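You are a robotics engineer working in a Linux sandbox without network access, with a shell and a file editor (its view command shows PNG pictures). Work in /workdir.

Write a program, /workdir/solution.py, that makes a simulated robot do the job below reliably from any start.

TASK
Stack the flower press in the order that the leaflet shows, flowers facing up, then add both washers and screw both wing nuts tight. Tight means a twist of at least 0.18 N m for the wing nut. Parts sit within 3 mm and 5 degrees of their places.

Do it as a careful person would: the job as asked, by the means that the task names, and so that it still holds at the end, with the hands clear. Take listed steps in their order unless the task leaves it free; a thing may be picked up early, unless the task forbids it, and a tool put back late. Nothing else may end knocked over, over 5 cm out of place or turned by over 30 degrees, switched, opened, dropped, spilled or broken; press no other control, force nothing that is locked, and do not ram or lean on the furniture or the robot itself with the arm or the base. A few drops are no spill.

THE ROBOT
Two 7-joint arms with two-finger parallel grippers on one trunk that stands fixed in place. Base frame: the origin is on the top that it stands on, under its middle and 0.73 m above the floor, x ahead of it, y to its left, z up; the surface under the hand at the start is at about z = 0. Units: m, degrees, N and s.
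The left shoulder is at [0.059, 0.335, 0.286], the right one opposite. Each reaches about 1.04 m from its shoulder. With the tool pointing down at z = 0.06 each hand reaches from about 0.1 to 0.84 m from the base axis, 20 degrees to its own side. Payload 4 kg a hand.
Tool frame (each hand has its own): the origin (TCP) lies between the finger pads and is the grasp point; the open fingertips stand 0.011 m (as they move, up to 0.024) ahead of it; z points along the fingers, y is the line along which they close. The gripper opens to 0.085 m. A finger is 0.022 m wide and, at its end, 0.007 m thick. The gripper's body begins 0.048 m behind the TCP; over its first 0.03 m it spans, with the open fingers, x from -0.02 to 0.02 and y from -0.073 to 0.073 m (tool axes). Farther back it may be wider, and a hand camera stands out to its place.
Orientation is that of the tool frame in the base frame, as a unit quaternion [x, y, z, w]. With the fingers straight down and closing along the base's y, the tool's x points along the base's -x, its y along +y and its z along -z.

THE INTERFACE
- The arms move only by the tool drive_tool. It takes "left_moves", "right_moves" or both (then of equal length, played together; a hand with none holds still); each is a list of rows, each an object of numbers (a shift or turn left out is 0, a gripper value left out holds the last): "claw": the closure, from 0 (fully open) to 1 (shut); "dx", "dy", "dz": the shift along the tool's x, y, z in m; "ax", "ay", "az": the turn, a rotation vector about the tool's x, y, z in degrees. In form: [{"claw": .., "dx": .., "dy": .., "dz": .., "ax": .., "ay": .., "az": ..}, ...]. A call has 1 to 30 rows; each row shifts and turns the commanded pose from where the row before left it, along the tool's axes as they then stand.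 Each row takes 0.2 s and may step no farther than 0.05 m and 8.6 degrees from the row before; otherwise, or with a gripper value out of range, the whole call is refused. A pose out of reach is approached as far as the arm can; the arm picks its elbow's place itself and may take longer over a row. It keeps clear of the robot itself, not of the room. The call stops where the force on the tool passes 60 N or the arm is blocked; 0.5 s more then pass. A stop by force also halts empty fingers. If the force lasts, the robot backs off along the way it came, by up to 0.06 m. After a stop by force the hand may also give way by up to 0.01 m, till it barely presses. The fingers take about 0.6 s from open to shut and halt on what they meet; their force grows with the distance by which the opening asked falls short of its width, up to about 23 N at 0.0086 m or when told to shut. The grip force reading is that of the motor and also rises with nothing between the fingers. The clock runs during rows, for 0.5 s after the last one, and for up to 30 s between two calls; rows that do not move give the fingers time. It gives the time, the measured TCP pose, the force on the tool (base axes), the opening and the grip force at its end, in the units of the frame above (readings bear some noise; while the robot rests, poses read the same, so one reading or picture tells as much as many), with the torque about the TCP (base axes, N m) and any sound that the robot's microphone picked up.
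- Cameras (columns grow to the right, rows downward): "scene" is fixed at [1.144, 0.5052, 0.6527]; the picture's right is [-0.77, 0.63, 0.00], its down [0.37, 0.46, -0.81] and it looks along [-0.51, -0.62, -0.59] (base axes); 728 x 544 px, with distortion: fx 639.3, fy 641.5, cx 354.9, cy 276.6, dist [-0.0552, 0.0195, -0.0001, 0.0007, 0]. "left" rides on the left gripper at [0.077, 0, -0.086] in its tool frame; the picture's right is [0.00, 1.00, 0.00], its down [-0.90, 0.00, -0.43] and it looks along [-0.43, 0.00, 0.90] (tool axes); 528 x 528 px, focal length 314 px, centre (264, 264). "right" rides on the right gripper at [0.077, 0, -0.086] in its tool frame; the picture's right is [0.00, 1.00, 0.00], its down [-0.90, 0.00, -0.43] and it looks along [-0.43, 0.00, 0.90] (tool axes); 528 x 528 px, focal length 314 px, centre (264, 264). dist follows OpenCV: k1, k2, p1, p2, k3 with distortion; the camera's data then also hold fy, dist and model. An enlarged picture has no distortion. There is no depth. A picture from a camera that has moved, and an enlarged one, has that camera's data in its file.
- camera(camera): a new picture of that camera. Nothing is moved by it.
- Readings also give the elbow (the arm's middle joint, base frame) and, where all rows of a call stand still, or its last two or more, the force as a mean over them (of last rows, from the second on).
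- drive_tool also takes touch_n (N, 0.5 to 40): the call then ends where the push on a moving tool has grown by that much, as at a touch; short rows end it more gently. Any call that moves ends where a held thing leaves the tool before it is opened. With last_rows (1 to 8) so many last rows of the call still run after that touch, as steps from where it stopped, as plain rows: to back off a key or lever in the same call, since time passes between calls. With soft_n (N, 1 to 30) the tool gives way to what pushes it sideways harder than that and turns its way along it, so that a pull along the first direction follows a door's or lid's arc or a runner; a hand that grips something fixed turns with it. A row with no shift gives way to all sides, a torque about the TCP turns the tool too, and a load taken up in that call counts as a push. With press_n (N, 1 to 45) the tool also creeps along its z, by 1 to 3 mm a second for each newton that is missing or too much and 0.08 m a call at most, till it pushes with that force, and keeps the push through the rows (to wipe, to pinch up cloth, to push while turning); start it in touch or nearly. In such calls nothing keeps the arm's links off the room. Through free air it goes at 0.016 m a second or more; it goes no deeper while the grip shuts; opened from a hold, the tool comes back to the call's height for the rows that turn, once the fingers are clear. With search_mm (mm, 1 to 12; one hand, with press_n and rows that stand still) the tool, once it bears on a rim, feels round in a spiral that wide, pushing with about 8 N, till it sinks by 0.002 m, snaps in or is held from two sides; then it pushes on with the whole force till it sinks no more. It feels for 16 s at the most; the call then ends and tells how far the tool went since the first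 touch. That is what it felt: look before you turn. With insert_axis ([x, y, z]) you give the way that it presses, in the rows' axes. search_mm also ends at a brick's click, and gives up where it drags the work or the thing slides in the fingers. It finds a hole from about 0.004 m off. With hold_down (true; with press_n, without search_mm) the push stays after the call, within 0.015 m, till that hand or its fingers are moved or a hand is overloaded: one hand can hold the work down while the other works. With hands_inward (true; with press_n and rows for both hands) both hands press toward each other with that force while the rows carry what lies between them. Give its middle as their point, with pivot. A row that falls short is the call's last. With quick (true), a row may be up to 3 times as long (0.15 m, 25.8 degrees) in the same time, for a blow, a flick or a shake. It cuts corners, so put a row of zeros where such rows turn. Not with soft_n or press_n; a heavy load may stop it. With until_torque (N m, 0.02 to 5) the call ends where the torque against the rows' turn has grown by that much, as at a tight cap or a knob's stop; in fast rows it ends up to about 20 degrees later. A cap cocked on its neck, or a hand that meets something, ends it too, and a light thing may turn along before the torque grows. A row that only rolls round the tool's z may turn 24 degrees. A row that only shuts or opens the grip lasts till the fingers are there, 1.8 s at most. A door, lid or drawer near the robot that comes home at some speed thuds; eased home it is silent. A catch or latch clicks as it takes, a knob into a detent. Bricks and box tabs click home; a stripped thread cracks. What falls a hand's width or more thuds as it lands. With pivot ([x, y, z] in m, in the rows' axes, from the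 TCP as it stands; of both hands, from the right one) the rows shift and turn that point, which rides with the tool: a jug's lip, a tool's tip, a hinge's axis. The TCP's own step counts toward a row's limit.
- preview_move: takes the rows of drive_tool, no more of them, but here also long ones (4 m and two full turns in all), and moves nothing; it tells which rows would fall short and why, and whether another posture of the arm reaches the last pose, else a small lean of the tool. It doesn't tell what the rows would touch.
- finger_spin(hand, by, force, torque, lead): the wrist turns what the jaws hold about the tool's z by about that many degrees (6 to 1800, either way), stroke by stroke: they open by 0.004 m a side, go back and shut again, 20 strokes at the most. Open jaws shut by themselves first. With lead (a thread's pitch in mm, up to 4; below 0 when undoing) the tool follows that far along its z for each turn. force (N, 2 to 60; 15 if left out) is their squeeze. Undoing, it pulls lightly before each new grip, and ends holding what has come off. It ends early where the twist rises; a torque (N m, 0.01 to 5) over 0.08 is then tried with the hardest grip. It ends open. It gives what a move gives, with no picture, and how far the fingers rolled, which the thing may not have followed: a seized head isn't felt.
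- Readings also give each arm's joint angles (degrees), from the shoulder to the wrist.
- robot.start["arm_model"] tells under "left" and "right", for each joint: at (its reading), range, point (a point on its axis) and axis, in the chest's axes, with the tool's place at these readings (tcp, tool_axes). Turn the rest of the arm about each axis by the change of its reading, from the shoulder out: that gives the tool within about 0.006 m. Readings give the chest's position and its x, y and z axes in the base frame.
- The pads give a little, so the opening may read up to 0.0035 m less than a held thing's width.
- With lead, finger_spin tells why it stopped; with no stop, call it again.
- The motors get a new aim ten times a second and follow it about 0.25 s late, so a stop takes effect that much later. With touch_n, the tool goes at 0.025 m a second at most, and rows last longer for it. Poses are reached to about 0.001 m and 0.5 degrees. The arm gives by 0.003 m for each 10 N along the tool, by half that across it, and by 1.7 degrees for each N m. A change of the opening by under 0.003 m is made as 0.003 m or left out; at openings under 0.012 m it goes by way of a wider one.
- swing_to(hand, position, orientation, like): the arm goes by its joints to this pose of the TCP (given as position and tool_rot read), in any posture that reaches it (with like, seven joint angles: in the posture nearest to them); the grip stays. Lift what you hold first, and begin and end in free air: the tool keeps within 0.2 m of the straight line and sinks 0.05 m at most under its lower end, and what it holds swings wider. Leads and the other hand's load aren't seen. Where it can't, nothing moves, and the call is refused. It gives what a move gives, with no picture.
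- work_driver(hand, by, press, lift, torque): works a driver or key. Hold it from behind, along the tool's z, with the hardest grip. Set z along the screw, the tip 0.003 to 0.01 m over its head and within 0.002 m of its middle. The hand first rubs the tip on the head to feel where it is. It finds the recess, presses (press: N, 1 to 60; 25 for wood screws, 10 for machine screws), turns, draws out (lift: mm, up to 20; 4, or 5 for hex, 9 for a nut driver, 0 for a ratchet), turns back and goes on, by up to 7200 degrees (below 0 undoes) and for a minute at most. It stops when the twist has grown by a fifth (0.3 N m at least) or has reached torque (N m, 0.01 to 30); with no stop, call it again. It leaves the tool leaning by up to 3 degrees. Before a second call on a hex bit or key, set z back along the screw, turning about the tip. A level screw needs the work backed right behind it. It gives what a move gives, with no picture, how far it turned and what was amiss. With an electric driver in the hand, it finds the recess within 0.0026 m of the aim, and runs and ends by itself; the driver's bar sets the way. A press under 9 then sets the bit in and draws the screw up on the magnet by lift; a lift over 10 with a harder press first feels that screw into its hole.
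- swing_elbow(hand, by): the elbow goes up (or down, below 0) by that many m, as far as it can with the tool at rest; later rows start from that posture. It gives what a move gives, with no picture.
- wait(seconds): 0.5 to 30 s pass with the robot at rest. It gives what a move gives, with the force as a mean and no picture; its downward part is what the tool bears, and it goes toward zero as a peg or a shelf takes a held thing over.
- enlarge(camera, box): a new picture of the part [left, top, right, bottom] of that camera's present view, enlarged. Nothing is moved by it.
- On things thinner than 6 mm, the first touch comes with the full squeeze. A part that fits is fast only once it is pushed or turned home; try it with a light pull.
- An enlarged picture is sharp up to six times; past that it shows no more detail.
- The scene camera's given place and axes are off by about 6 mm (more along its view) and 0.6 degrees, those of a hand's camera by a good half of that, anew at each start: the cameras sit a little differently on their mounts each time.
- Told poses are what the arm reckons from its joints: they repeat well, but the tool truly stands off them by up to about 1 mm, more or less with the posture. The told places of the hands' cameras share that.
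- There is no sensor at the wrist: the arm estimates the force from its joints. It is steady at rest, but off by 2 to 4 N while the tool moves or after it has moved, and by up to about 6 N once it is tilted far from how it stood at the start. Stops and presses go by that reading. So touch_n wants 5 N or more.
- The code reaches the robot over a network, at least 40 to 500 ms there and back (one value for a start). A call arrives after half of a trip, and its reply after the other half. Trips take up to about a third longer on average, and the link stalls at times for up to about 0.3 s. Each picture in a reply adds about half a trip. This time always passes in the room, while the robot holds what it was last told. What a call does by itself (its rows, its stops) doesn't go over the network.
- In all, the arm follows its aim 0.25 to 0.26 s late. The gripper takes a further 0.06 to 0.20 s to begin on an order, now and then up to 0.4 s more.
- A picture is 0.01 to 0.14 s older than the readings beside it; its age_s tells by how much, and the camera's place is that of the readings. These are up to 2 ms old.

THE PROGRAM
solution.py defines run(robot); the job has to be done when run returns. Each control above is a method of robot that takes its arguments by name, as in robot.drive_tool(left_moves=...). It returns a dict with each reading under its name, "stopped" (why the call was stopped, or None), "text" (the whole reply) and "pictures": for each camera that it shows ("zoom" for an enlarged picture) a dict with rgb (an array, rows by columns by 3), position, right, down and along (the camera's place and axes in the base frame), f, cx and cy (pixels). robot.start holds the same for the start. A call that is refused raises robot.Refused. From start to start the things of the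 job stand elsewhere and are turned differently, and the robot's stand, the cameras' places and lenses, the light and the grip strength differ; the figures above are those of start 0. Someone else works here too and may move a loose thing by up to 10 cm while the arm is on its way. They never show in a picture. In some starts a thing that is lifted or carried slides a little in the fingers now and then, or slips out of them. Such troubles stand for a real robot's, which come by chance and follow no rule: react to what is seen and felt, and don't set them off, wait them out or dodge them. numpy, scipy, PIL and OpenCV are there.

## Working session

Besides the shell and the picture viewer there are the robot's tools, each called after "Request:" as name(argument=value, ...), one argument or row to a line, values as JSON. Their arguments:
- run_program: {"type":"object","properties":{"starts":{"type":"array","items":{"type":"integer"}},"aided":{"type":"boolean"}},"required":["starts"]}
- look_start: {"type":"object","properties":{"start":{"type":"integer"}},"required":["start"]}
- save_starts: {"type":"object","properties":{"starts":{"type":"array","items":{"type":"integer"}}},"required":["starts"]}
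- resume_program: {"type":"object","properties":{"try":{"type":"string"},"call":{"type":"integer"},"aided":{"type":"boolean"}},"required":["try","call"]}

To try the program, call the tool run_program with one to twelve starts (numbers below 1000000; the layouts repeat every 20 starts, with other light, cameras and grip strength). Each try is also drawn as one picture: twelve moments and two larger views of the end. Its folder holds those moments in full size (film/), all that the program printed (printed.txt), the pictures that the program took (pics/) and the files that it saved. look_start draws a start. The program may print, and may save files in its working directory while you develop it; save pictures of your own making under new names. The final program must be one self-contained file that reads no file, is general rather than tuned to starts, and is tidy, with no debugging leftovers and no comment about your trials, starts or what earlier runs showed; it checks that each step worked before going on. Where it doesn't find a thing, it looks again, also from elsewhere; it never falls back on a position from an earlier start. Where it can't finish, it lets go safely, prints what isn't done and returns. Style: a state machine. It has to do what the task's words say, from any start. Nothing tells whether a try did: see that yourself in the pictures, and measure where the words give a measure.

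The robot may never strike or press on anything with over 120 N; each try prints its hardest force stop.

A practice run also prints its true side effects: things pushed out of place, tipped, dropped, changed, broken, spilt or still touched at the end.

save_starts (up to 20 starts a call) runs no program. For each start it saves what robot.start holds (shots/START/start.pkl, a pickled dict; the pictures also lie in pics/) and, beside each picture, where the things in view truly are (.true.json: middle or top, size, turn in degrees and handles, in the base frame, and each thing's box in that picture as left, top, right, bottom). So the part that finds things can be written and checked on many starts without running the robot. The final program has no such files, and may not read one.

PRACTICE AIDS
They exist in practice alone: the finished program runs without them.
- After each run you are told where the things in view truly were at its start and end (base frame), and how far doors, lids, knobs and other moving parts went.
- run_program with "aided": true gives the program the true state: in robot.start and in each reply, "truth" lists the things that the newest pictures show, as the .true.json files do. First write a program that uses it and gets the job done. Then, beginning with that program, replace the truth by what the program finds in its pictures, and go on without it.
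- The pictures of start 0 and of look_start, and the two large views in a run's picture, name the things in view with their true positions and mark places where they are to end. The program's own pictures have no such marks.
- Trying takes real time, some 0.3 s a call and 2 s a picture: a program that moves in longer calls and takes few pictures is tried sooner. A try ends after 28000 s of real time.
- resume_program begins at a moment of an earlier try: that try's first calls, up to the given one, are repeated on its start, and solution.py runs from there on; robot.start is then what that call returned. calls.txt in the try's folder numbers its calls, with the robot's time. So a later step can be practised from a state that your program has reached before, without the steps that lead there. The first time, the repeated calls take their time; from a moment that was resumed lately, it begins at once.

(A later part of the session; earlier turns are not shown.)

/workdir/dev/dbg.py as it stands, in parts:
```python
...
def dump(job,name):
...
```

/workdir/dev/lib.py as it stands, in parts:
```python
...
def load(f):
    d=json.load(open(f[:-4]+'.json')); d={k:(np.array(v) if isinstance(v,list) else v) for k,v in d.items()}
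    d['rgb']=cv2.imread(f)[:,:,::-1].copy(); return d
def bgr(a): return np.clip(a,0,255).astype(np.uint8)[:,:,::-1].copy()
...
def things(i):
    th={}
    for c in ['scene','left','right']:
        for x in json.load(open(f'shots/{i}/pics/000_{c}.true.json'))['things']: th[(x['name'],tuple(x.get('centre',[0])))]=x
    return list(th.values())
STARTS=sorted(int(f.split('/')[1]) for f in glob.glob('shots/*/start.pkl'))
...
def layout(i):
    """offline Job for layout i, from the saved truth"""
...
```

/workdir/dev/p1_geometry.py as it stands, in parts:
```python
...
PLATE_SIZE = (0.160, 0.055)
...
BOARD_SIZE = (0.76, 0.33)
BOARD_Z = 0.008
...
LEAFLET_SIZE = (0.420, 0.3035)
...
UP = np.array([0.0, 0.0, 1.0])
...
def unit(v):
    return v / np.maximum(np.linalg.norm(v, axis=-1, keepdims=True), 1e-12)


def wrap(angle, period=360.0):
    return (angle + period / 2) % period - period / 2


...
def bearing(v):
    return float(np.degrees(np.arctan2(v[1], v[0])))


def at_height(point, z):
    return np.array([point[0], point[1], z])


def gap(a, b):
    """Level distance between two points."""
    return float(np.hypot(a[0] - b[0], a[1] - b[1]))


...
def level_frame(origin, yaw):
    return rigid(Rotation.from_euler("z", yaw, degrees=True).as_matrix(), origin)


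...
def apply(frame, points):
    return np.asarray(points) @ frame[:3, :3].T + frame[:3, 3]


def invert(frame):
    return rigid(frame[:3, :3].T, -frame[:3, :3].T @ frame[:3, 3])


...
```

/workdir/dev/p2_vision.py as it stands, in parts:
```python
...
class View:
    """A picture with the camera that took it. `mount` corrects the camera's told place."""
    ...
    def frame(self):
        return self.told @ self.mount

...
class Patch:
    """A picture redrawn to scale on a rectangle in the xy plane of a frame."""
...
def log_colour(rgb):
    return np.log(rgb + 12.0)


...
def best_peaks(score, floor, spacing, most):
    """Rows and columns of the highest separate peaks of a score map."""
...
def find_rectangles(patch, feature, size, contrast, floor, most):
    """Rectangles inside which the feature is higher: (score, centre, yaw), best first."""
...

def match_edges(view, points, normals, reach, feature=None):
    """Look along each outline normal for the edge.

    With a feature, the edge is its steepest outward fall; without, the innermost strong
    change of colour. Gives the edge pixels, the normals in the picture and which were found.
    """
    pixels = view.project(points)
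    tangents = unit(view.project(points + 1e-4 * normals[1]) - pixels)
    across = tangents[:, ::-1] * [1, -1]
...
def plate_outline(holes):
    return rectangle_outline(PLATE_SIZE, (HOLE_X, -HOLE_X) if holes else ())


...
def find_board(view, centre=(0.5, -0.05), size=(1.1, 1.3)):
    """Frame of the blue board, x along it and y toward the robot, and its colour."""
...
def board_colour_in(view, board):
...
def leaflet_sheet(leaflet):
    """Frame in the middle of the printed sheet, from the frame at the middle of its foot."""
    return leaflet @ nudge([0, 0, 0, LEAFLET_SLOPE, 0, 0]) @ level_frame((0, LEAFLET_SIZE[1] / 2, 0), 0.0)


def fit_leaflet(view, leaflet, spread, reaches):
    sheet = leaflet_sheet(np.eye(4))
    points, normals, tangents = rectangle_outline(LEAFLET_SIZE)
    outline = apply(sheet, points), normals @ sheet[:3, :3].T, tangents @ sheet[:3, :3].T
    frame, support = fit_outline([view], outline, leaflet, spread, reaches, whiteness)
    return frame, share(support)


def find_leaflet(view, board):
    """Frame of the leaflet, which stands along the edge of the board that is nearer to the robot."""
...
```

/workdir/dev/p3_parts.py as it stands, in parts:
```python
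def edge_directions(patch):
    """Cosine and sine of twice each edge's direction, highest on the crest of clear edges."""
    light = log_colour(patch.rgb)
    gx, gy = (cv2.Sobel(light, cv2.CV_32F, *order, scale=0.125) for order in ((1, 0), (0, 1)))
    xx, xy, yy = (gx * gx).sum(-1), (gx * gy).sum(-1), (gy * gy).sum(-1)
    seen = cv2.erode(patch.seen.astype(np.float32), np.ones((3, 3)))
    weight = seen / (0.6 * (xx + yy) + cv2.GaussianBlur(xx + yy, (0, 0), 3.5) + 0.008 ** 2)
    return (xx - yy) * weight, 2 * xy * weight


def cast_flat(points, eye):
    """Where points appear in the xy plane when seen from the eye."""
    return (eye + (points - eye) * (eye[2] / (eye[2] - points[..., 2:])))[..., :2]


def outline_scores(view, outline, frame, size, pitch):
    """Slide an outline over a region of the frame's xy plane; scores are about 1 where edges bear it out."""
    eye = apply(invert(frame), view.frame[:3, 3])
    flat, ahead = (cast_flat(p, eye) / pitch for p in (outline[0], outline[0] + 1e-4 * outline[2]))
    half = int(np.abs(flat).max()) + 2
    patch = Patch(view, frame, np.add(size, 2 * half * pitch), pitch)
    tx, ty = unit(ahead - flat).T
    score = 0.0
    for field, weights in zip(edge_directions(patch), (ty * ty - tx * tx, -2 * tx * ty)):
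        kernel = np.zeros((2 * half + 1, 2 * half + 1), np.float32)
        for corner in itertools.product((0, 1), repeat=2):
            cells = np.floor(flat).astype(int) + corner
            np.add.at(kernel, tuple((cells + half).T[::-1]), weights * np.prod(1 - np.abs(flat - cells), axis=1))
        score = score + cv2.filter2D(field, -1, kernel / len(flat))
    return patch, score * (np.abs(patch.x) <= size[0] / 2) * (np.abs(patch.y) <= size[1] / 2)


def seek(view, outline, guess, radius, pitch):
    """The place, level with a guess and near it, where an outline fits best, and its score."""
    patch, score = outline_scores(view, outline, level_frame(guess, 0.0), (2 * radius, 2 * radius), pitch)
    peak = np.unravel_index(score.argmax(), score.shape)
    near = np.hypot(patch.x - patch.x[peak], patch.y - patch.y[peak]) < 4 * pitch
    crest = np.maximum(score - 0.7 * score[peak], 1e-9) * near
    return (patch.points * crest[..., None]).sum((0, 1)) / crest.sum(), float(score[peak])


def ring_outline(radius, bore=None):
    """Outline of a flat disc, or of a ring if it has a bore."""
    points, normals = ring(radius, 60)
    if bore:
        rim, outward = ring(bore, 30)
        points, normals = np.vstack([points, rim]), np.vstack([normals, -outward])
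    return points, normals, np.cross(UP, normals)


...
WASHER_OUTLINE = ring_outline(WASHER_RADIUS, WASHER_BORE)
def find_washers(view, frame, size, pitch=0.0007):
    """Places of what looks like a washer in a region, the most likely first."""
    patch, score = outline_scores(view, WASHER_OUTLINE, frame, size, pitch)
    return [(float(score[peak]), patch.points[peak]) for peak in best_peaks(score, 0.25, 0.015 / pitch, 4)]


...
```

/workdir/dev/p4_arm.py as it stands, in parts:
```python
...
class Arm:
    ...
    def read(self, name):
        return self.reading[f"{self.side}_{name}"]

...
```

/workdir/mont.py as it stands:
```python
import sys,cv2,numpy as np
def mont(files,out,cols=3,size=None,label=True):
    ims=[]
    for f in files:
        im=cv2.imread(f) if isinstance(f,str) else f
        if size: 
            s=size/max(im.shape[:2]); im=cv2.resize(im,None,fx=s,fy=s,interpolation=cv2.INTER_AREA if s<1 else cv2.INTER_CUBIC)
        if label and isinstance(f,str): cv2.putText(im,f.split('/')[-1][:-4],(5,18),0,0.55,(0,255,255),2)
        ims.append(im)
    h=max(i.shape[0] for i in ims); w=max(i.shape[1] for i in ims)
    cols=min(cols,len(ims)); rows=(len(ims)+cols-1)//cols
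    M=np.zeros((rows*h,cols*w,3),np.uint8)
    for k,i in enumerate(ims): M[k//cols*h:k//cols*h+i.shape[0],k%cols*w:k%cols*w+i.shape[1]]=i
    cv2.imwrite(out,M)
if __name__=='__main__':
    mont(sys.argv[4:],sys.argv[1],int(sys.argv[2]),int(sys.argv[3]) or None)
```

View /workdir/v/a.png

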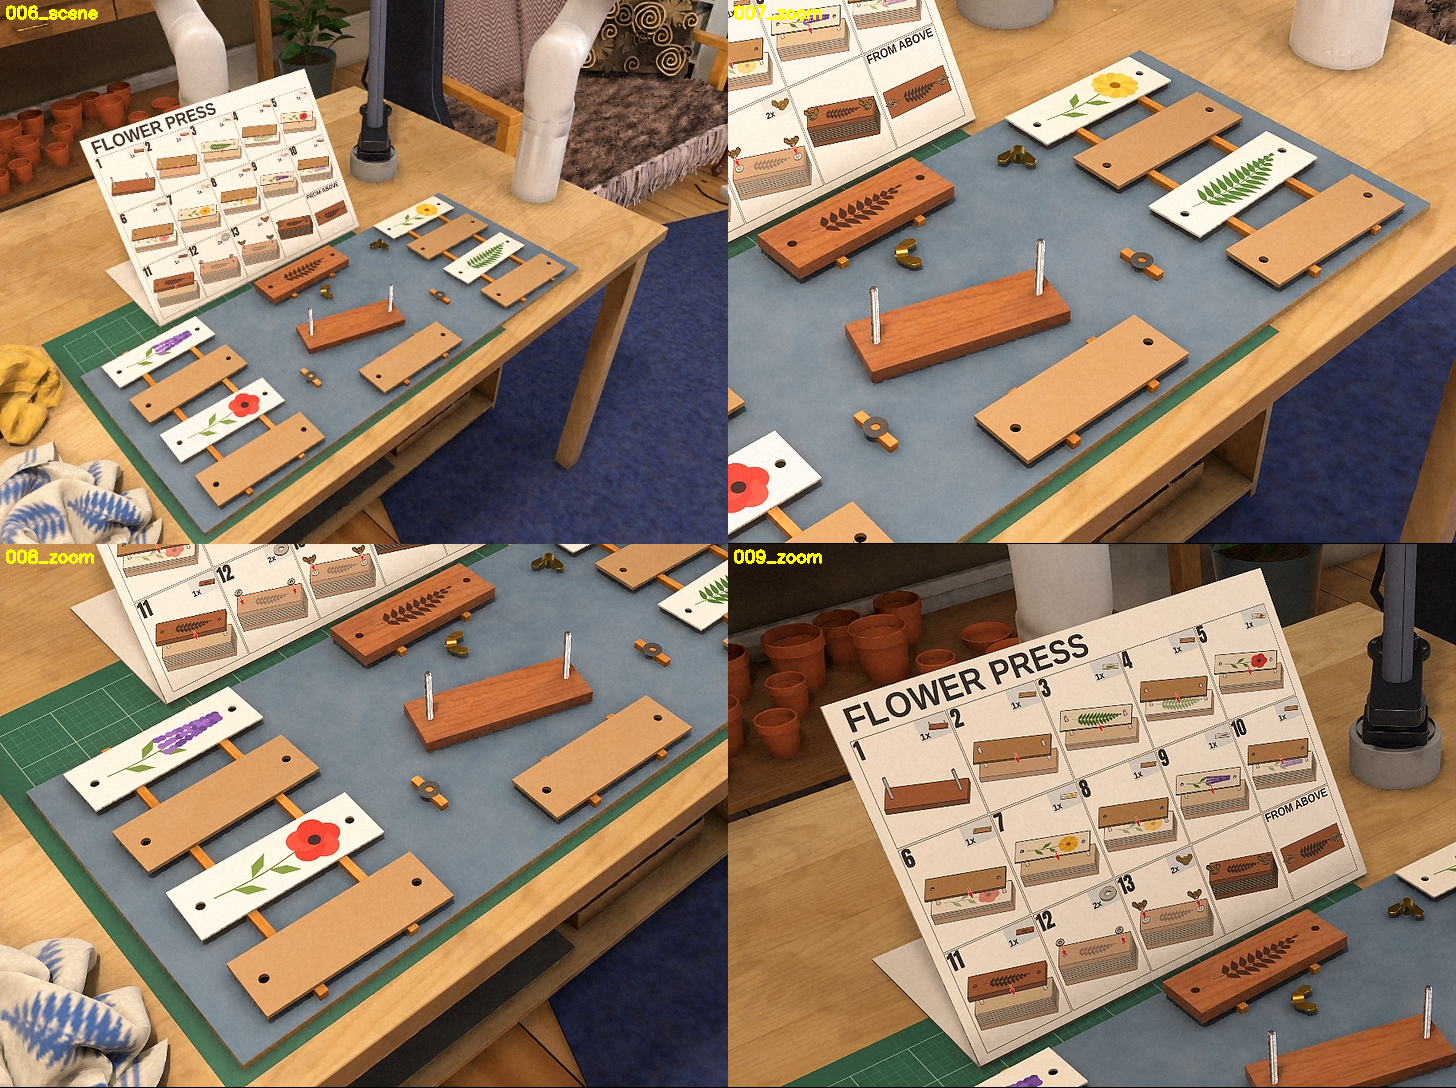

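```bash
cd /workdir && cat > /tmp/c.py <<'E'
exec(open('dev/lib.py').read())
rows=[]
for i in STARTS:
    T=[t for t in things(i) if any(w in t['name'] for w in ('press base','lid','spacer','blotter')) and 'centre' in t]
    sv=View(load(f'shots/{i}/pics/000_scene.png')); b=find_board(sv)
    for cam in ('scene','left','right'):
        v=View(load(f'shots/{i}/pics/000_{cam}.png'))
        if cam!='scene':
            v.clear[400:]=0
        try: bc=board_colour_in(v,b)
        except Setback: continue
        patch=Patch(v,b@level_frame(UP*0.011,0),(0.86,0.43),0.0015)
        for s,c,yaw in find_rectangles(patch,warmth,PLATE_SIZE,0.3,0.5,16):
            t=min(T,key=lambda t:gap(t['centre'],c))
            ok=gap(t['centre'],c)<0.03 and abs(wrap(t['yaw']-yaw,180))<8
            if ok: yaw=t['yaw']+wrap(yaw-t['yaw'],180)
            p=Patch(v,level_frame(c,yaw),(0.150,0.047),0.001)
            rows.append(dict(i=i,cam=cam,s=s,name=t['name'] if ok else 'none',rgb=p.rgb,seen=p.seen,bc=bc))
pickle.dump(rows,open('/tmp/rows.pkl','wb'))
E
time python3 /tmp/c.py; cat > /tmp/d.py <<'E'
exec(open('dev/lib.py').read())
rows=pickle.load(open('/tmp/rows.pkl','rb'))
x,y=np.meshgrid(np.arange(-75,76)*.001,np.arange(-24,25)*.001)
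import collections
D=collections.defaultdict(list)
for r in rows:
    m=r['seen']&((abs(y)>0.019)|(abs(x)>0.056))
    if r['seen'].mean()<0.8: continue
    g=np.median(r['rgb'][m],0); d=log_colour(g)-log_colour(r['bc'])
    D[r['name']].append([d[0],d[0]-d[1],d[1]-d[2],d[0]-d[2],r['s']])
for k,v in D.items():
    v=np.array(v); print(k,len(v)); print(np.percentile(v,[0,5,50,95,100],axis=0).round(2))
E
python3 /tmp/d.py
```

```text
cardboard spacer 314
[[0.21 0.15 0.27 0.51 0.5 ]
 [0.46 0.3  0.4  0.71 0.51]
 [0.55 0.37 0.44 0.81 0.88]
 [0.66 0.39 0.46 0.84 0.95]
 [0.95 0.39 0.5  0.88 0.97]]
press base 141
[[0.04 0.4  0.21 0.69 0.5 ]
 [0.36 0.47 0.31 0.8  0.53]
 [0.45 0.54 0.43 0.96 0.61]
 [0.5  0.6  0.54 1.13 0.99]
 [0.57 0.61 0.59 1.2  1.  ]]
fern blotter 41
[[0.46 0.08 0.08 0.18 0.51]
 [0.61 0.1  0.09 0.21 0.58]
 [0.81 0.16 0.15 0.31 0.78]
 [0.9  0.2  0.19 0.38 0.88]
 [0.96 0.23 0.19 0.41 0.89]]
lavender blotter 55
[[0.42 0.08 0.07 0.16 0.5 ]
 [0.44 0.1  0.11 0.23 0.51]
 [0.74 0.18 0.18 0.36 0.79]
 [0.82 0.55 0.45 1.01 0.92]
 [0.94 0.57 0.52 1.09 0.94]]
poppy blotter 55
[[ 0.46  0.09 -0.04  0.15  0.5 ]
 [ 0.62  0.1   0.01  0.2   0.54]
 [ 0.77  0.17  0.17  0.35  0.81]
 [ 0.85  0.72  0.2   0.75  0.87]
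 [ 0.95  0.87  0.3   0.89  0.89]]
none 108
[[-0.13  0.1  -0.    0.16  0.5 ]
 [ 0.25  0.18  0.01  0.3   0.51]
 [ 0.51  0.42  0.4   0.8   0.55]
 [ 0.75  0.73  0.52  1.1   0.7 ]
 [ 0.82  0.84  0.54  1.14  0.96]]
marigold blotter 35
[[0.63 0.11 0.09 0.22 0.51]
 [0.67 0.14 0.13 0.28 0.52]
 [0.8  0.17 0.19 0.36 0.66]
 [0.9  0.32 0.46 0.79 0.89]
 [0.94 0.34 0.54 0.85 0.91]]
press lid 106
[[0.19 0.44 0.27 0.72 0.5 ]
 [0.32 0.47 0.3  0.79 0.51]
 [0.46 0.55 0.45 1.01 0.64]
 [0.55 0.6  0.55 1.13 0.98]
 [0.65 0.61 0.58 1.19 0.99]]
real	1m48.821s
user	2m54.091s
sys	0m13.915s
```

```bash
cd /workdir && cat > /tmp/n.py <<'E'
exec(open('dev/lib.py').read())
ims=[]
for i in range(20):
    k=33 if i==13 else i
    job=layout(i); T=things(k)
    for j in STARTS:
        if j%20==i and j!=k: T=T+things(j)
    c=np.mean([w for w in job.washers],0) if len(job.washers)==2 else None
    b=job.room.board; yaw=round(bearing(b[:3,0])/45)*45
    b=level_frame(at_height(c,BOARD_Z),yaw)@level_frame((0,0.06,0),0) if c is not None else b
    im=np.full((230,430,3),255,np.uint8); P=lambda p:(apply(invert(b),p)[...,:2]*[500,-500]+[215,115]).astype(np.int32)
    def rect(fr,s,col,th=1): cv2.polylines(im,[P(apply(fr,np.array([(1,1,0),(1,-1,0),(-1,-1,0),(-1,1,0)])*[s[0]/2,s[1]/2,0]))],True,col,th)
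    rect(b,BOARD_SIZE,(200,100,0))
    for u,v,s in ((.27,0,(.008,.33)),(-.27,0,(.008,.33)),(0,.1275,(.008,.08)),(0,-.1275,(.008,.08)),(.135,-.06,(.008,.04)),(-.135,-.06,(.008,.04))): rect(b@level_frame((u,v,0),0),s,(0,140,255),2)
    for p in job.plates: rect(p.frame,PLATE_SIZE,(0,0,160) if p.kind=='lid' else (170,170,170),2 if p.kind=='lid' else 1)
    rect(job.room.press,PLATE_SIZE,(0,0,0),2)
    for c,y in job.nuts:
        rect(level_frame(c,y),(0.034,0.018),(0,160,0),2); rect(level_frame(c,y),(0.060,0.022),(255,0,255))
    cv2.putText(im,str(i),(3,22),0,0.7,(0,0,0),2); ims.append(im)
mont(ims,'v/a.png',4)
E
python3 /tmp/n.py
```

```text
(no output)
```

View /workdir/v/a.png

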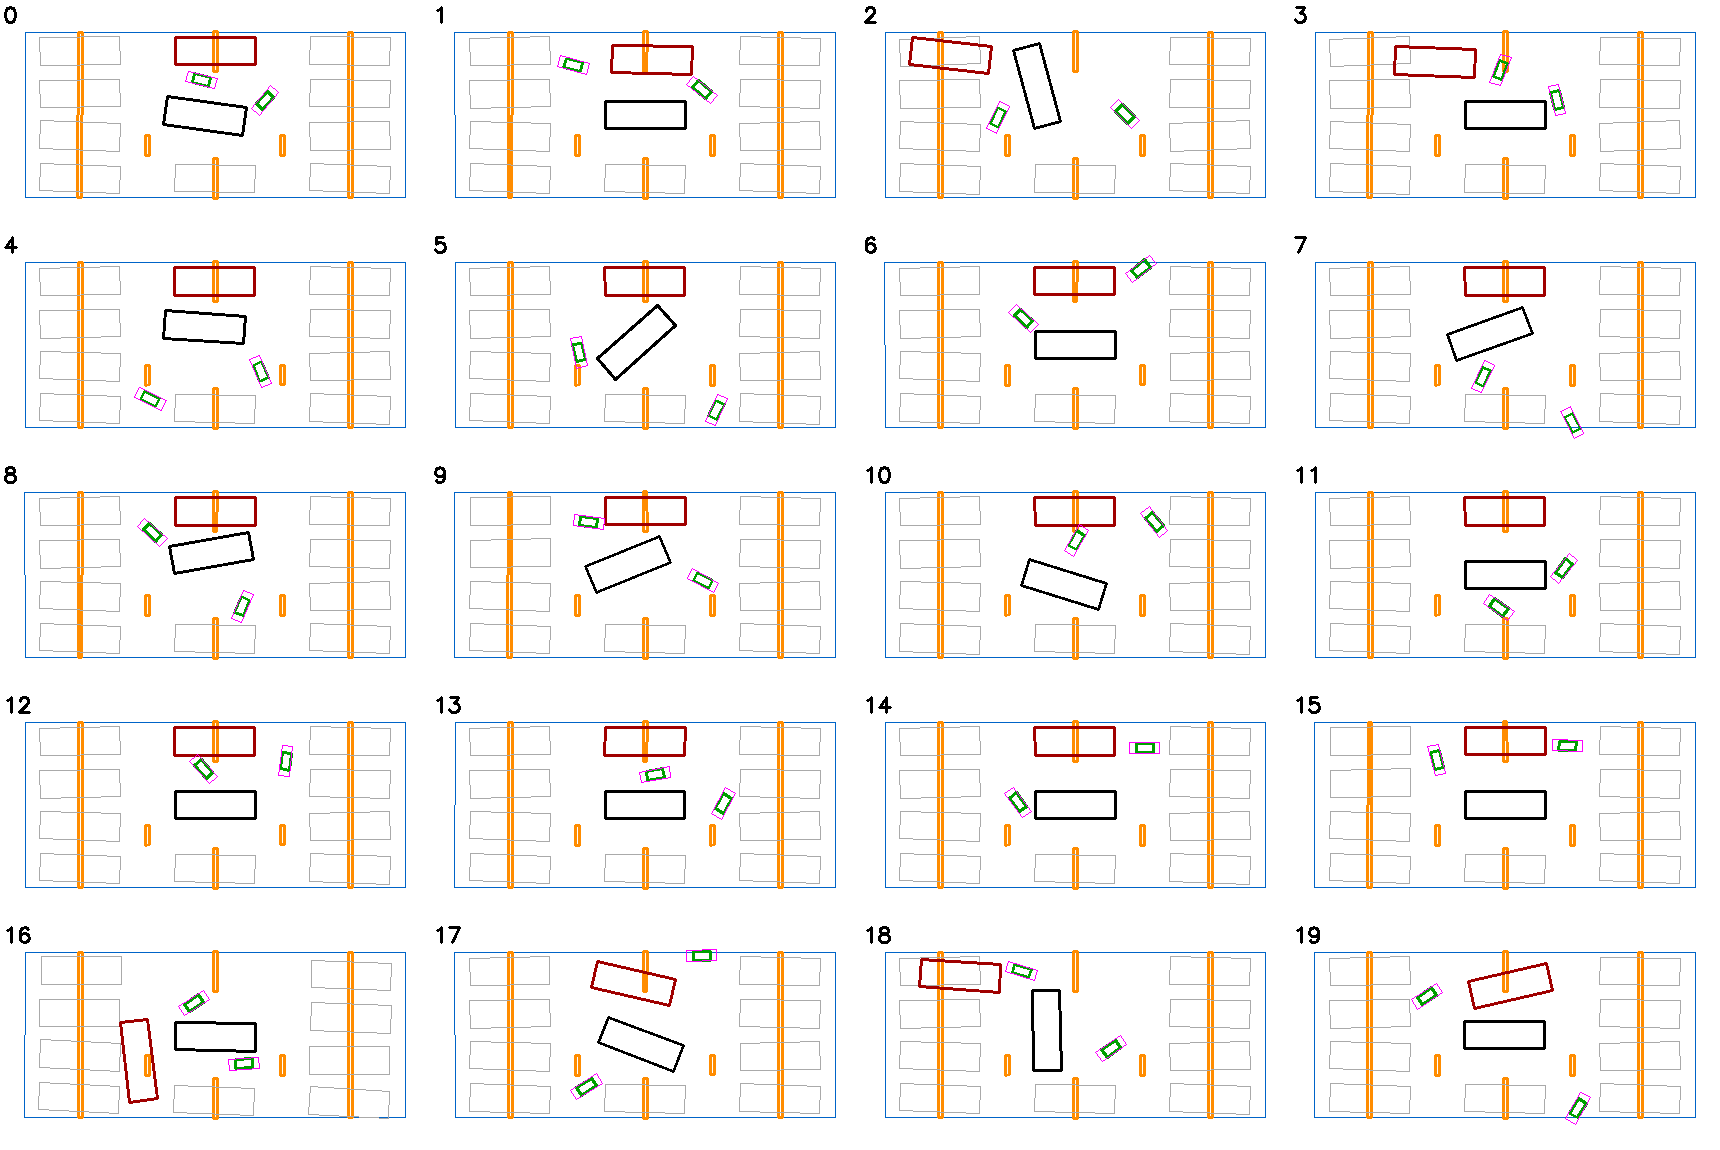

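```bash
cd /workdir && cat > /tmp/l.py <<'E'
exec(open('dev/lib.py').read())
ims=[]
for r,n in (('009_start10',6),('006_start0',None)):
    fs=sorted(glob.glob(f'runs/{r}/pics/*_scene.png'))[1]; k=int(fs.split('/')[-1][:3])
    sv=View(load(fs)); b=find_board(sv); l=find_leaflet(sv,b)
    z=View(load(f'runs/{r}/pics/{k+3:03d}_zoom.png'))
    l2,s=fit_leaflet(z,l,(0.01,0.01,0.01,0.01,0.01,0.02),(0.005,0.002)); print(s,(l2-l)[:3,3])
    p=Patch(z,leaflet_sheet(l2),LEAFLET_SIZE,0.0005); im=bgr(p.rgb)[::-1].copy()
    ims.append(im); print(im.shape, p.x[0,0],p.y[0,0])
mont(ims,'v/a.png',2)
E
python3 /tmp/l.py
```

```text
1.0 [-0.0044 -0.0021 -0.0026]
(609, 841, 3) -0.21 -0.152
1.0 [-0.0054 -0.0037 -0.003 ]
(609, 841, 3) -0.21 -0.152
```

View /workdir/v/a.png

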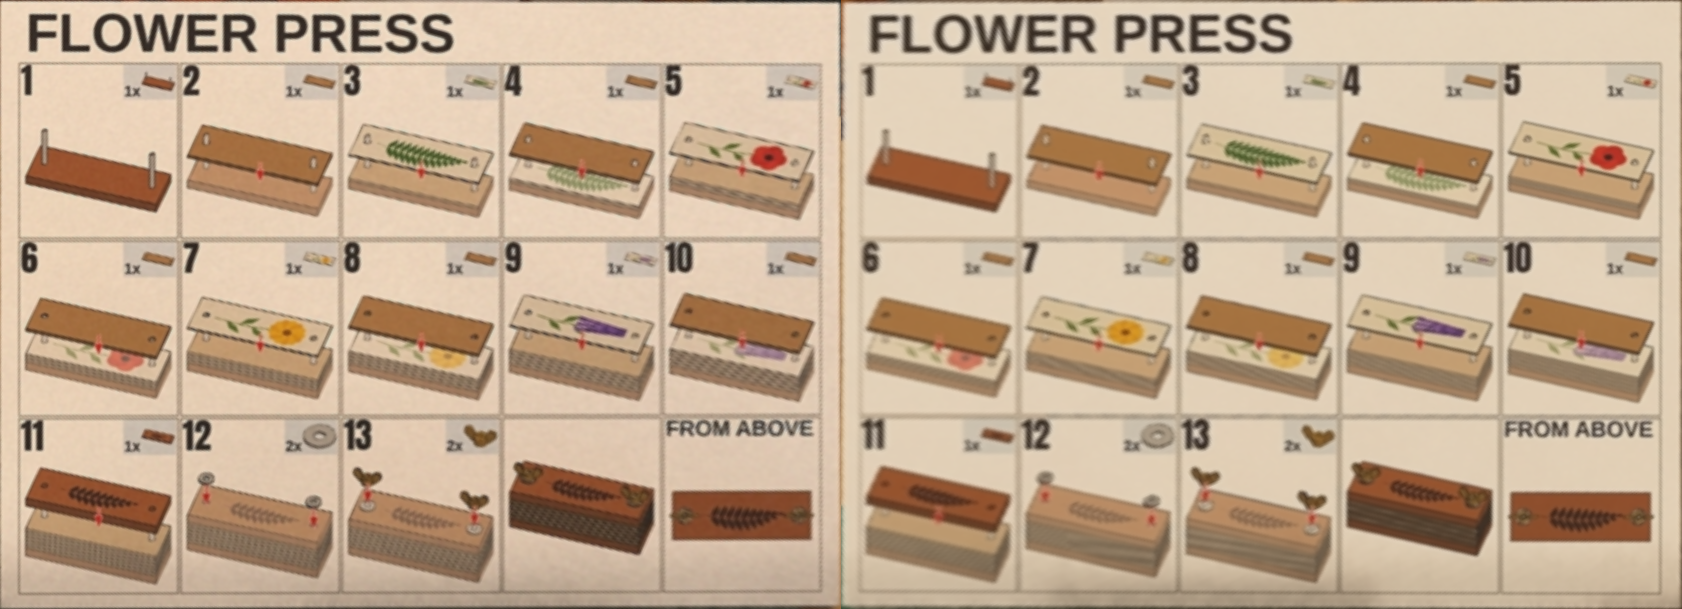

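```bash
cd /workdir && cp -r dev dev_ctx3 && python3 - <<'E'
import re
p2=open('dev/p2_vision.py').read(); p3=open('dev/p3_parts.py').read()
# generic search tools move into p2
a=p3.index('def edge_directions'); b=p3.index('def ring_outline')
p3=p3[b:]
search='''def edge_directions(patch):
    """Cosine and sine of twice each edge's direction, highest on the crest of clear edges."""
    light = log_colour(patch.rgb)
    gx, gy = (cv2.Sobel(light, cv2.CV_32F, *order, scale=0.125) for order in ((1, 0), (0, 1)))
    xx, xy, yy = (gx * gx).sum(-1), (gx * gy).sum(-1), (gy * gy).sum(-1)
    seen = cv2.erode(patch.seen.astype(np.float32), np.ones((3, 3)))
    weight = seen / (0.6 * (xx + yy) + cv2.GaussianBlur(xx + yy, (0, 0), 3.5) + 0.008 ** 2)
    return (xx - yy) * weight, 2 * xy * weight


def cast_flat(points, eye):
    """Where points appear in the xy plane when seen from the eye."""
    return (eye + (points - eye) * (eye[2] / (eye[2] - points[..., 2:])))[..., :2]


def outline_scores(view, outline, frame, size, pitch, yaws=(0.0,)):
    """Slide an outline over a region of the frame's xy plane; scores are about 1 where edges bear it out.

    Gives the region's patch and, for each place in it, the best score and the yaw that gave it.
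    """
    eye = apply(invert(frame), view.frame[:3, 3])
    half = int(np.linalg.norm(cast_flat(outline[0], eye), axis=1).max() / pitch) + 2
    patch = Patch(view, frame, np.add(size, 2 * half * pitch), pitch)
    fields = edge_directions(patch)
    best, best_yaw = np.zeros((2, *patch.seen.shape), np.float32)
    for yaw in yaws:
        flat, ahead = (cast_flat(apply(level_frame(0 * UP, yaw), points), eye) / pitch
                       for points in (outline[0], outline[0] + 1e-4 * outline[2]))
        tx, ty = unit(ahead - flat).T
        score = 0.0
        for field, weights in zip(fields, (ty * ty - tx * tx, -2 * tx * ty)):
            kernel = np.zeros((2 * half + 1, 2 * half + 1), np.float32)
            for corner in itertools.product((0, 1), repeat=2):
                cells = np.floor(flat).astype(int) + corner
                np.add.at(kernel, tuple((cells + half).T[::-1]), weights * np.prod(1 - np.abs(flat - cells), axis=1))
            score = score + cv2.filter2D(field, -1, kernel / len(flat))
        best_yaw[score > best] = yaw + bearing(frame[:3, 0])
        best = np.maximum(best, score)
    return patch, best * (np.abs(patch.x) <= size[0] / 2) * (np.abs(patch.y) <= size[1] / 2), best_yaw


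def seek(view, outline, guess, radius, pitch):
    """The place, level with a guess and near it, where an outline fits best, and its score."""
    patch, score, _ = outline_scores(view, outline, level_frame(guess, 0.0), (2 * radius, 2 * radius), pitch)
    peak = np.unravel_index(score.argmax(), score.shape)
    near = np.hypot(patch.x - patch.x[peak], patch.y - patch.y[peak]) < 4 * pitch
    crest = np.maximum(score - 0.7 * score[peak], 1e-9) * near
    return (patch.points * crest[..., None]).sum((0, 1)) / crest.sum(), float(score[peak])


'''
i=p2.index('def match_edges'); p2=p2[:i]+search+p2[i:]
p3=p3.replace('patch, score = outline_scores(view, WASHER_OUTLINE','patch, score, _ = outline_scores(view, WASHER_OUTLINE')
open('dev/p2_vision.py','w').write(p2); open('dev/p3_parts.py','w').write(p3)
E
cat > /tmp/c.py <<'E'
exec(open('dev/lib.py').read())
def cases():
    for r,k in (('009_start10',10),('006_start0',0),('009_start8',8),('009_start1',1)):
        fs=sorted(glob.glob(f'runs/{r}/pics/*_scene.png'))[1]; n=int(fs.split('/')[-1][:3]); b=find_board(View(load(fs)))
        for j in (1,2): yield k,'zoom',View(load(f'runs/{r}/pics/{n+j:03d}_zoom.png')),b
    for i in (2,3,16,18,5,7,12,14,19,22,36):
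        b=find_board(View(load(f'shots/{i}/pics/000_scene.png')))
        for cam in ('scene','left','right'): yield i,cam,View(load(f'shots/{i}/pics/000_{cam}.png')),b
if __name__=='__main__':
  rows=[]
  for i,cam,v,b in cases():
    T=[t for t in things(i) if any(w in t['name'] for w in ('press base','lid','spacer','blotter')) and 'centre' in t]
    t0=time.time()
    patch,score,yaws=outline_scores(v,plate_outline(False),b@level_frame(UP*0.011,0),(0.8,0.4),0.002,np.arange(0,180,2.))
    out=[]
    for pk in best_peaks(score,0.3,0.04/0.002,16):
        c,yaw=patch.points[pk],yaws[pk]; t=min(T,key=lambda t:gap(t['centre'],c))
        ok=gap(t['centre'],c)<0.04 and abs(wrap(t['yaw']-yaw,180))<8
        out.append('%s%.2f'%((t['name'].replace('press ','').replace('cardboard ','')[:2] if ok else '--'),score[pk]))
    print(i,cam,'%.1fs'%(time.time()-t0),' '.join(out))
E
python3 /tmp/c.py
```

```text
10 zoom 1.0s fe1.00 ma0.96 ba0.93 sp0.93 sp0.84 sp0.79 li0.76 --0.60 --0.55 --0.54 --0.54 --0.54 --0.53 --0.53 ba0.52 sp0.52
10 zoom 1.0s po1.02 la0.98 sp0.95 ba0.92 sp0.87 sp0.84 li0.78 --0.63 --0.60 --0.57 --0.56 --0.56 --0.55 la0.55 po0.54 --0.54
0 zoom 1.0s fe0.88 sp0.85 sp0.85 ba0.82 ma0.82 sp0.73 li0.73 --0.59 --0.56 --0.54 --0.52 --0.50 --0.50 po0.50 --0.48 --0.46
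0 zoom 1.0s po0.90 sp0.87 sp0.85 ba0.83 sp0.76 la0.75 li0.70 --0.55 --0.55 --0.50 --0.49 --0.49 --0.49 --0.49 --0.48 --0.48
8 zoom 1.0s fe1.11 ma1.10 sp0.95 sp0.93 sp0.92 ba0.90 li0.89 --0.64 --0.59 --0.59 --0.59 --0.59 --0.58 --0.53 --0.53 --0.52
8 zoom 1.1s la1.08 po1.00 sp0.99 sp0.93 li0.90 sp0.89 ba0.88 --0.68 --0.65 --0.64 sp0.64 --0.62 --0.61 --0.61 --0.58 --0.57
1 zoom 1.1s ma1.01 fe1.01 sp0.96 ba0.95 sp0.92 sp0.85 li0.81 sp0.65 --0.65 sp0.60 --0.59 --0.58 sp0.56 --0.55 --0.54 --0.54
1 zoom 1.0s la1.09 po0.98 sp0.96 ba0.96 sp0.93 sp0.89 li0.81 --0.66 --0.65 --0.64 --0.63 --0.60 sp0.60 la0.58 --0.56 po0.55
2 scene 1.0s po0.97 sp0.92 sp0.90 sp0.89 fe0.83 sp0.83 ma0.81 li0.80 sp0.79 ba0.63 sp0.57 po0.55 sp0.55 --0.55 --0.54 --0.53
2 left 1.0s ma0.87 fe0.87 sp0.77 sp0.68 sp0.67 --0.51 fe0.50 ma0.50 --0.48 --0.48 --0.48 --0.45 --0.44 --0.44 sp0.42 --0.42
2 right 1.0s po1.03 sp0.97 sp0.89 sp0.84 ba0.66 --0.53 --0.53 po0.49 --0.48 --0.47 --0.47 --0.46 --0.46 --0.44 --0.43 --0.42
3 scene 1.0s ma1.08 fe1.04 sp0.97 sp0.96 sp0.94 po0.93 sp0.83 sp0.83 li0.78 la0.76 ba0.76 fe0.63 --0.58 ma0.55 --0.55 --0.54
3 left 1.0s ma0.98 fe0.98 sp0.87 ba0.76 sp0.67 fe0.57 sp0.52 ma0.51 --0.51 --0.51 --0.50 ba0.48 --0.48 --0.48 --0.47 --0.46
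3 right 1.0s sp0.90 po0.90 ba0.88 la0.83 li0.82 --0.53 --0.52 --0.51 --0.50 --0.50 sp0.49 --0.49 --0.49 --0.49 la0.48 --0.48
16 scene 1.0s fe1.02 ma1.02 po1.02 sp1.00 la1.00 sp0.91 sp0.89 sp0.89 sp0.89 ba0.82 li0.77 po0.65 --0.62 sp0.62 --0.62 la0.60
16 left 1.0s sp0.62 --0.57 --0.51 --0.49 sp0.45 --0.44 --0.42 --0.39 --0.37 --0.35 --0.34 --0.34 --0.34 --0.33
16 right 1.0s la1.09 ba0.97 sp0.90 sp0.87 po0.74 li0.72 --0.63 --0.54 ba0.52 sp0.52 --0.51 --0.51 sp0.49 --0.49 --0.48 --0.48
18 scene 1.0s --0.98 po0.93 --0.91 sp0.84 sp0.84 sp0.82 li0.81 ba0.77 --0.76 sp0.71 la0.68 --0.57 --0.56 --0.55 --0.55 --0.55
18 left 1.0s sp1.00 sp0.93 sp0.82 fe0.73 --0.54 sp0.52 --0.51 ba0.50 --0.49 po0.48 --0.47 --0.47 --0.47 --0.46 sp0.44 --0.43
18 right 1.0s po0.91 sp0.87 ba0.87 sp0.81 sp0.73 li0.65 la0.60 --0.59 --0.54 --0.52 sp0.52 --0.51 sp0.50 --0.48 po0.48 --0.48
5 scene 1.0s la1.06 fe0.98 sp0.98 po0.98 ma0.98 sp0.95 sp0.94 sp0.87 li0.87 sp0.85 ba0.84 --0.66 la0.63 po0.62 sp0.61 --0.59
5 left 1.0s sp0.85 sp0.82 fe0.61 --0.54 sp0.52 --0.50 --0.46 --0.45 --0.43 --0.43 --0.41 --0.40 --0.40 sp0.40 --0.39 --0.39
5 right 1.0s po1.01 li0.92 ba0.90 sp0.88 sp0.78 sp0.76 la0.69 sp0.66 fe0.65 ma0.63 --0.60 --0.55 --0.52 --0.51 --0.50 --0.50
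7 scene 1.0s po1.06 la1.05 ma1.01 sp1.00 sp1.00 fe0.99 sp0.96 li0.92 sp0.92 sp0.91 ba0.76 --0.64 --0.63 --0.63 --0.63 la0.60
7 left 1.0s fe1.03 sp0.84 sp0.83 sp0.69 ba0.62 po0.60 --0.58 fe0.55 ma0.52 --0.51 --0.51 --0.50 sp0.48 --0.48 --0.43 --0.43
7 right 1.0s ba0.89 po0.86 sp0.83 sp0.83 la0.82 li0.79 sp0.77 la0.56 ba0.52 --0.51 --0.49 --0.49 --0.49 --0.47 sp0.47 po0.47
12 scene 1.0s po1.07 la1.06 fe1.04 ma1.00 sp0.98 sp0.95 sp0.94 sp0.89 sp0.88 ba0.86 li0.85 --0.63 --0.62 --0.60 --0.60 --0.58
12 left 1.0s sp0.77 sp0.72 --0.60 fe0.57 --0.57 --0.48 --0.46 --0.45 --0.44 --0.42 --0.41 --0.41 --0.37 --0.37 --0.36 --0.36
12 right 1.0s po0.98 ba0.90 sp0.83 sp0.82 la0.76 li0.75 sp0.63 sp0.55 --0.55 fe0.52 --0.51 ma0.48 --0.48 --0.48 --0.48 --0.47
14 scene 1.0s po0.98 fe0.97 sp0.96 la0.92 sp0.92 ma0.91 sp0.91 sp0.84 sp0.82 li0.63 --0.62 ba0.61 --0.60 --0.59 --0.58 --0.54
14 left 1.0s fe1.09 sp0.97 ba0.86 sp0.84 sp0.63 --0.62 fe0.58 po0.57 --0.55 --0.50 ma0.50 --0.49 ba0.49 --0.48 --0.45 --0.45
14 right 1.0s la1.07 po1.03 sp0.91 ba0.91 sp0.87 li0.81 sp0.74 --0.59 la0.55 --0.53 --0.53 --0.52 --0.51 --0.50 --0.50 --0.50
19 scene 1.0s po0.96 la0.91 sp0.90 sp0.87 fe0.86 ma0.83 sp0.82 sp0.81 sp0.73 ba0.66 --0.62 --0.62 --0.59 li0.58 --0.56 --0.55
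19 left 1.0s sp0.81 --0.51 --0.44 sp0.44 --0.44 --0.42 --0.42 --0.37 --0.36 --0.35 --0.34 --0.33 --0.32 --0.32 --0.31
19 right 1.0s la1.10 po1.05 ba1.05 sp0.99 sp0.95 li0.86 sp0.84 la0.57 --0.54 --0.53 ba0.53 --0.53 --0.52 --0.52 --0.52 --0.51
22 scene 1.0s fe1.00 sp0.93 ma0.92 sp0.87 po0.86 sp0.84 sp0.80 sp0.78 ba0.76 --0.68 --0.63 fe0.60 --0.58 --0.57 ma0.54 --0.53
22 left 1.0s ma1.08 fe1.04 sp0.92 sp0.84 sp0.71 --0.61 --0.53 --0.53 --0.52 --0.51 --0.51 --0.50 --0.50 --0.50 --0.48 --0.47
22 right 1.0s ba0.97 po0.91 sp0.84 li0.80 sp0.80 sp0.79 --0.56 ba0.53 --0.53 --0.53 --0.52 --0.51 po0.50 --0.50 --0.49 --0.48
36 scene 1.0s la1.02 fe1.00 po0.97 sp0.95 sp0.91 sp0.90 ma0.90 sp0.88 sp0.87 ba0.71 --0.60 --0.59 --0.59 --0.59 --0.59 --0.59
36 left 1.0s sp0.78 --0.57 --0.51 sp0.50 --0.50 --0.47 --0.47 --0.44 --0.43 --0.42 fe0.37 --0.37 --0.36 --0.34 --0.33 --0.33
36 right 1.0s po0.84 sp0.82 ba0.82 sp0.81 la0.76 li0.72 sp0.63 --0.57 --0.56 sp0.52 --0.51 --0.51 ba0.51 --0.49 po0.48 --0.48
```

```bash
cd /workdir && cat > /tmp/c2.py <<'E'
exec(open('dev/lib.py').read())
def cases():
    for r,k in (('009_start10',10),('006_start0',0),('009_start8',8),('009_start1',1)):
        fs=sorted(glob.glob(f'runs/{r}/pics/*_scene.png'))[1]; n=int(fs.split('/')[-1][:3]); b=find_board(View(load(fs)))
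        for j in (1,2): yield k,'zoom',View(load(f'runs/{r}/pics/{n+j:03d}_zoom.png')),b
    for i in STARTS:
        b=find_board(View(load(f'shots/{i}/pics/000_scene.png')))
        for cam in ('scene','left','right'): yield i,cam,View(load(f'shots/{i}/pics/000_{cam}.png')),b
rows=[]
for i,cam,v,b in cases():
    T=[t for t in things(i) if any(w in t['name'] for w in ('press base','lid','spacer','blotter')) and 'centre' in t]
    patch,score,yaws=outline_scores(v,plate_outline(False),b@level_frame(UP*0.011,0),(0.8,0.4),0.002,np.arange(0,180,2.))
    bc=board_colour_in(v,b); used=set()
    for pk in best_peaks(score,0.45,0.04/0.002,20):
        c,yaw=patch.points[pk],yaws[pk]; t=min(T,key=lambda t:gap(t['centre'],c))
        ok=gap(t['centre'],c)<0.04 and abs(wrap(t['yaw']-yaw,180))<8 and id(t) not in used
        if ok: yaw=t['yaw']+wrap(yaw-t['yaw'],180); used.add(id(t))
        p=Patch(v,level_frame(c,yaw),(0.152,0.048),0.001)
        rows.append(dict(i=i,cam=cam,s=score[pk],name=t['name'] if ok else 'none',rgb=p.rgb,seen=p.seen,bc=bc))
pickle.dump(rows,open('/tmp/rows.pkl','wb'))
E
python3 /tmp/c2.py; cat > /tmp/d.py <<'E'
exec(open('dev/lib.py').read())
rows=pickle.load(open('/tmp/rows.pkl','rb'))
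x,y=np.meshgrid(np.arange(-76,77)*.001,np.arange(-24,25)*.001)
import collections
D=collections.defaultdict(list); ims=collections.defaultdict(list)
for r in rows:
    m=r['seen']&((abs(y)>0.019)|(abs(x)>0.056))
    if r['seen'].mean()<0.8 or r['s']<0.66: continue
    g=np.median(r['rgb'][m],0); d=log_colour(g)-log_colour(r['bc'])
    pur=(np.linalg.norm(log_colour(r['rgb'][m])-log_colour(g),axis=1)<0.25).mean()
    D[r['name'] if 'blot' not in r['name'] else 'blotter'].append([d[0],d[0]-d[1],d[1]-d[2],d[0]-d[2],pur])
    ims[r['name']].append(bgr(r['rgb']))
for k,v in D.items():
    v=np.array(v); print(k,len(v)); print(np.percentile(v,[0,5,50,95,100],axis=0).round(2).T.tolist())
mont(ims['press lid'][:60]+ims['fern blotter'][:30]+ims['none'][:20],'v/a.png',10)
E
python3 /tmp/d.py
```

```text
blotter 191
[[0.42, 0.61, 0.78, 0.89, 0.96], [0.08, 0.1, 0.17, 0.19, 0.58], [0.07, 0.09, 0.17, 0.2, 0.51], [0.15, 0.21, 0.34, 0.39, 1.09], [0.42, 0.73, 0.95, 0.97, 0.99]]
press base 60
[[0.04, 0.38, 0.44, 0.51, 0.57], [0.45, 0.48, 0.56, 0.6, 0.61], [0.3, 0.35, 0.46, 0.56, 0.59], [0.74, 0.83, 1.01, 1.16, 1.18], [0.2, 0.68, 0.87, 0.93, 0.96]]
cardboard spacer 277
[[0.34, 0.46, 0.56, 0.66, 0.95], [0.15, 0.33, 0.37, 0.39, 0.4], [0.36, 0.41, 0.44, 0.46, 0.5], [0.51, 0.75, 0.82, 0.84, 0.87], [0.6, 0.91, 0.96, 0.97, 0.98]]
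press lid 50
[[0.28, 0.39, 0.46, 0.55, 0.64], [0.46, 0.5, 0.57, 0.6, 0.61], [0.29, 0.35, 0.5, 0.57, 0.58], [0.75, 0.85, 1.07, 1.16, 1.19], [0.31, 0.72, 0.96, 0.96, 0.96]]
none 9
[[-0.48, -0.45, 0.34, 0.75, 0.75], [-0.12, -0.12, 0.15, 0.5, 0.59], [-0.21, -0.09, 0.19, 0.49, 0.53], [0.04, 0.06, 0.15, 0.99, 1.12], [0.04, 0.11, 0.53, 0.95, 0.95]]
```

View /workdir/v/a.png

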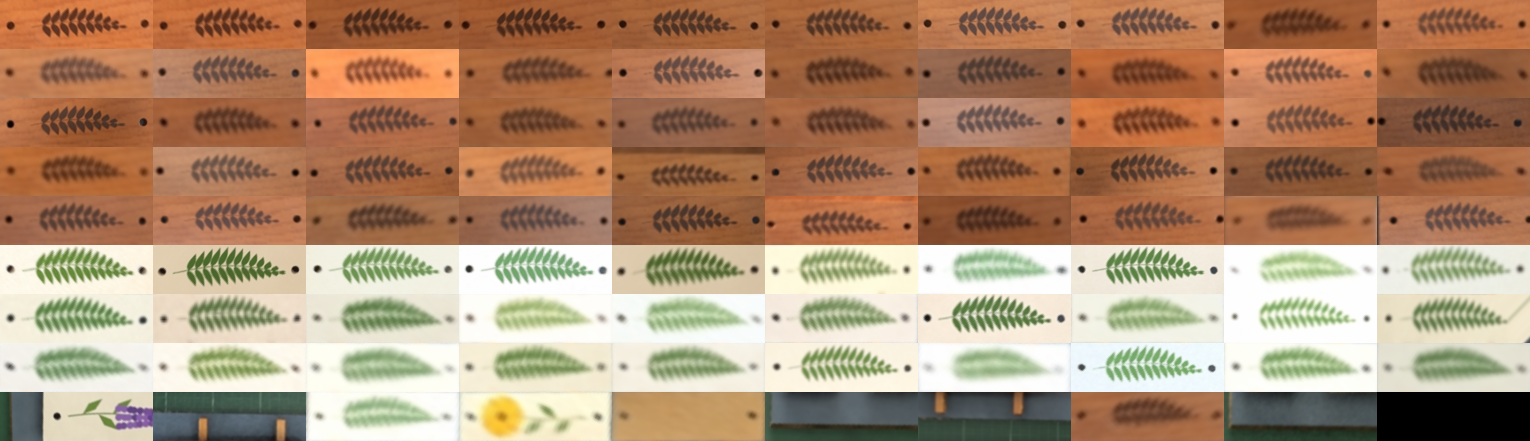

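```bash
cd /workdir && ls runs/021_start1/pics | head -8; grep -hE "in hand|entered \[|laid|  plate|calibrated|washer" runs/009_start1/printed.txt | cut -c1-130 | awk 'NR<=16 || NR>40'; grep -hE "^(gripped|down|entered)" runs/009_start1/printed.txt | cut -c1-150 | head -6
```

```text
   calibrated right [ 0.485 -3.698 -7.515] [ 0.088 -0.037 -0.032] 0.09 8 [0.548 0.053] 134.933
   plate [ 0.232 -0.306 -0.299] -0.085 1.0
   in hand [-0.442  0.447  0.054] [ 0.58  -0.268 -0.045] 0.946
   entered [0.013 0.084 0.034] [-0.657 -0.198  0.037] 0.932
   laid [ 0.133 -0.368  0.085] [0.117 0.746 0.202] 0.799
   plate [ 0.22  -0.382 -0.011] 0.403 0.965
   in hand [ 0.721 -0.124 -0.059] [ 1.142 -0.325  0.052] 1.0
   entered [-0.049 -0.024  0.155] [ 0.389 -0.038 -0.007] 1.0
   laid [-0.129 -0.511  0.107] [0.732 0.288 0.015] 0.938
   plate [-0.305 -0.316 -0.184] 0.408 0.993
   in hand [-0.302  0.233  0.077] [ 1.034 -0.145 -0.079] 0.877
   entered [-0.214 -0.008 -0.071] [-0.22  -0.228  0.058] 0.945
   laid [ 0.929 -0.565 -0.262] [0.052 0.54  0.036] 0.91
   plate [0.061 0.066 0.091] 0.003 1.0
   in hand [ 0.218  0.207 -0.883] [ 0.46   0.272 -0.062] 0.985
   entered [0.191 0.03  0.067] [-0.082  0.097 -0.016] 0.985
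   in hand [-0.565 -0.358  0.069] [1.141 0.152 0.031] 0.972
   entered [ 0.03  -0.018  0.262] [-0.347 -0.512 -0.124] 1.0
   laid [ 0.866 -0.715 -0.935] [ 0.367  0.385 -0.123] 0.931
STATE take_washer call 293
   washer [-0.075 -0.286  0.   ] 1.09
STATE thread_washer call 304
   in hand [-0.338 -0.028  1.03 ] [-0.124 -0.396  0.   ] 1.0 [ 0.27  -0.202  0.   ]
   entered [0.045 0.012 0.138] [0.253 4.428 0.   ] 0.95
   washer laid [-0.239  0.459 -8.4  ] 0.946
STATE take_washer call 318
   washer [-0.307  0.153  0.   ] 1.163
STATE thread_washer call 331
   in hand [0.227 0.694 0.945] [ 0.322  0.032 -0.   ] 1.0 [-0.082  0.416  0.   ]
   entered [ 0.523 -0.     0.727] [-0.129 -0.605  0.   ] 0.867
   washer laid [ 0.047 -0.656 -8.4  ] 0.926
   in hand [-2.113 -0.878  1.369] [ 2.734 -3.781  0.84 ] 0.0
gripped r t 48.4 p [0.3271 0.2132 0.0297] [134.    0.1] err [-0.1 -0.5 -0.4] F [-0.6, -1.5, 0.0] T [0.11, 0.1, -0.16] w 0.0547 23.3 sw 37 q [ 46.  63.
entered r t 62.4 p [0.5483 0.0529 0.0841] [135.1   0.5] err [ 0.6 -0.3 -0.1] F [-0.1, -2.1, -1.7] T [0.14, 0.03, -0.19] w 0.0547 22.6 sw 39 q [ 20.  6
down r t 65.4 p [0.5486 0.0522 0.0423] [135.1   0.5] err [ 0.6 -0.5 -0.3] F [-1.4, -0.4, -2.4] T [-0.09, -0.22, -0.13] w 0.0547 22.9 sw 40 q [ 20.  65
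gripped r t 77.6 p [0.3873 0.2737 0.0302] [136.5   0.1] err [0.1 0.1 0.1] F [0.0, -1.5, -1.2] T [0.14, -0.13, -0.14] w 0.0547 22.5 sw 40 q [ 51.  73. 
entered r t 91.6 p [0.5481 0.0516 0.0846] [135.3  -0.1] err [-0.9 -0.4 -0.6] F [0.6, -1.9, 0.4] T [0.21, 0.01, -0.01] w 0.0547 22.8 sw 40 q [ 20.  61.
down r t 94.5 p [0.5481 0.0515 0.0461] [134.8   0.4] err [-0.1 -0.5 -0.5] F [-1.1, 0.9, 0.3] T [-0.12, -0.24, -0.03] w 0.0547 22.9 sw 40 q [ 20.  64. ls: cannot access 'runs/021_start1/pics': No such file or directory
```

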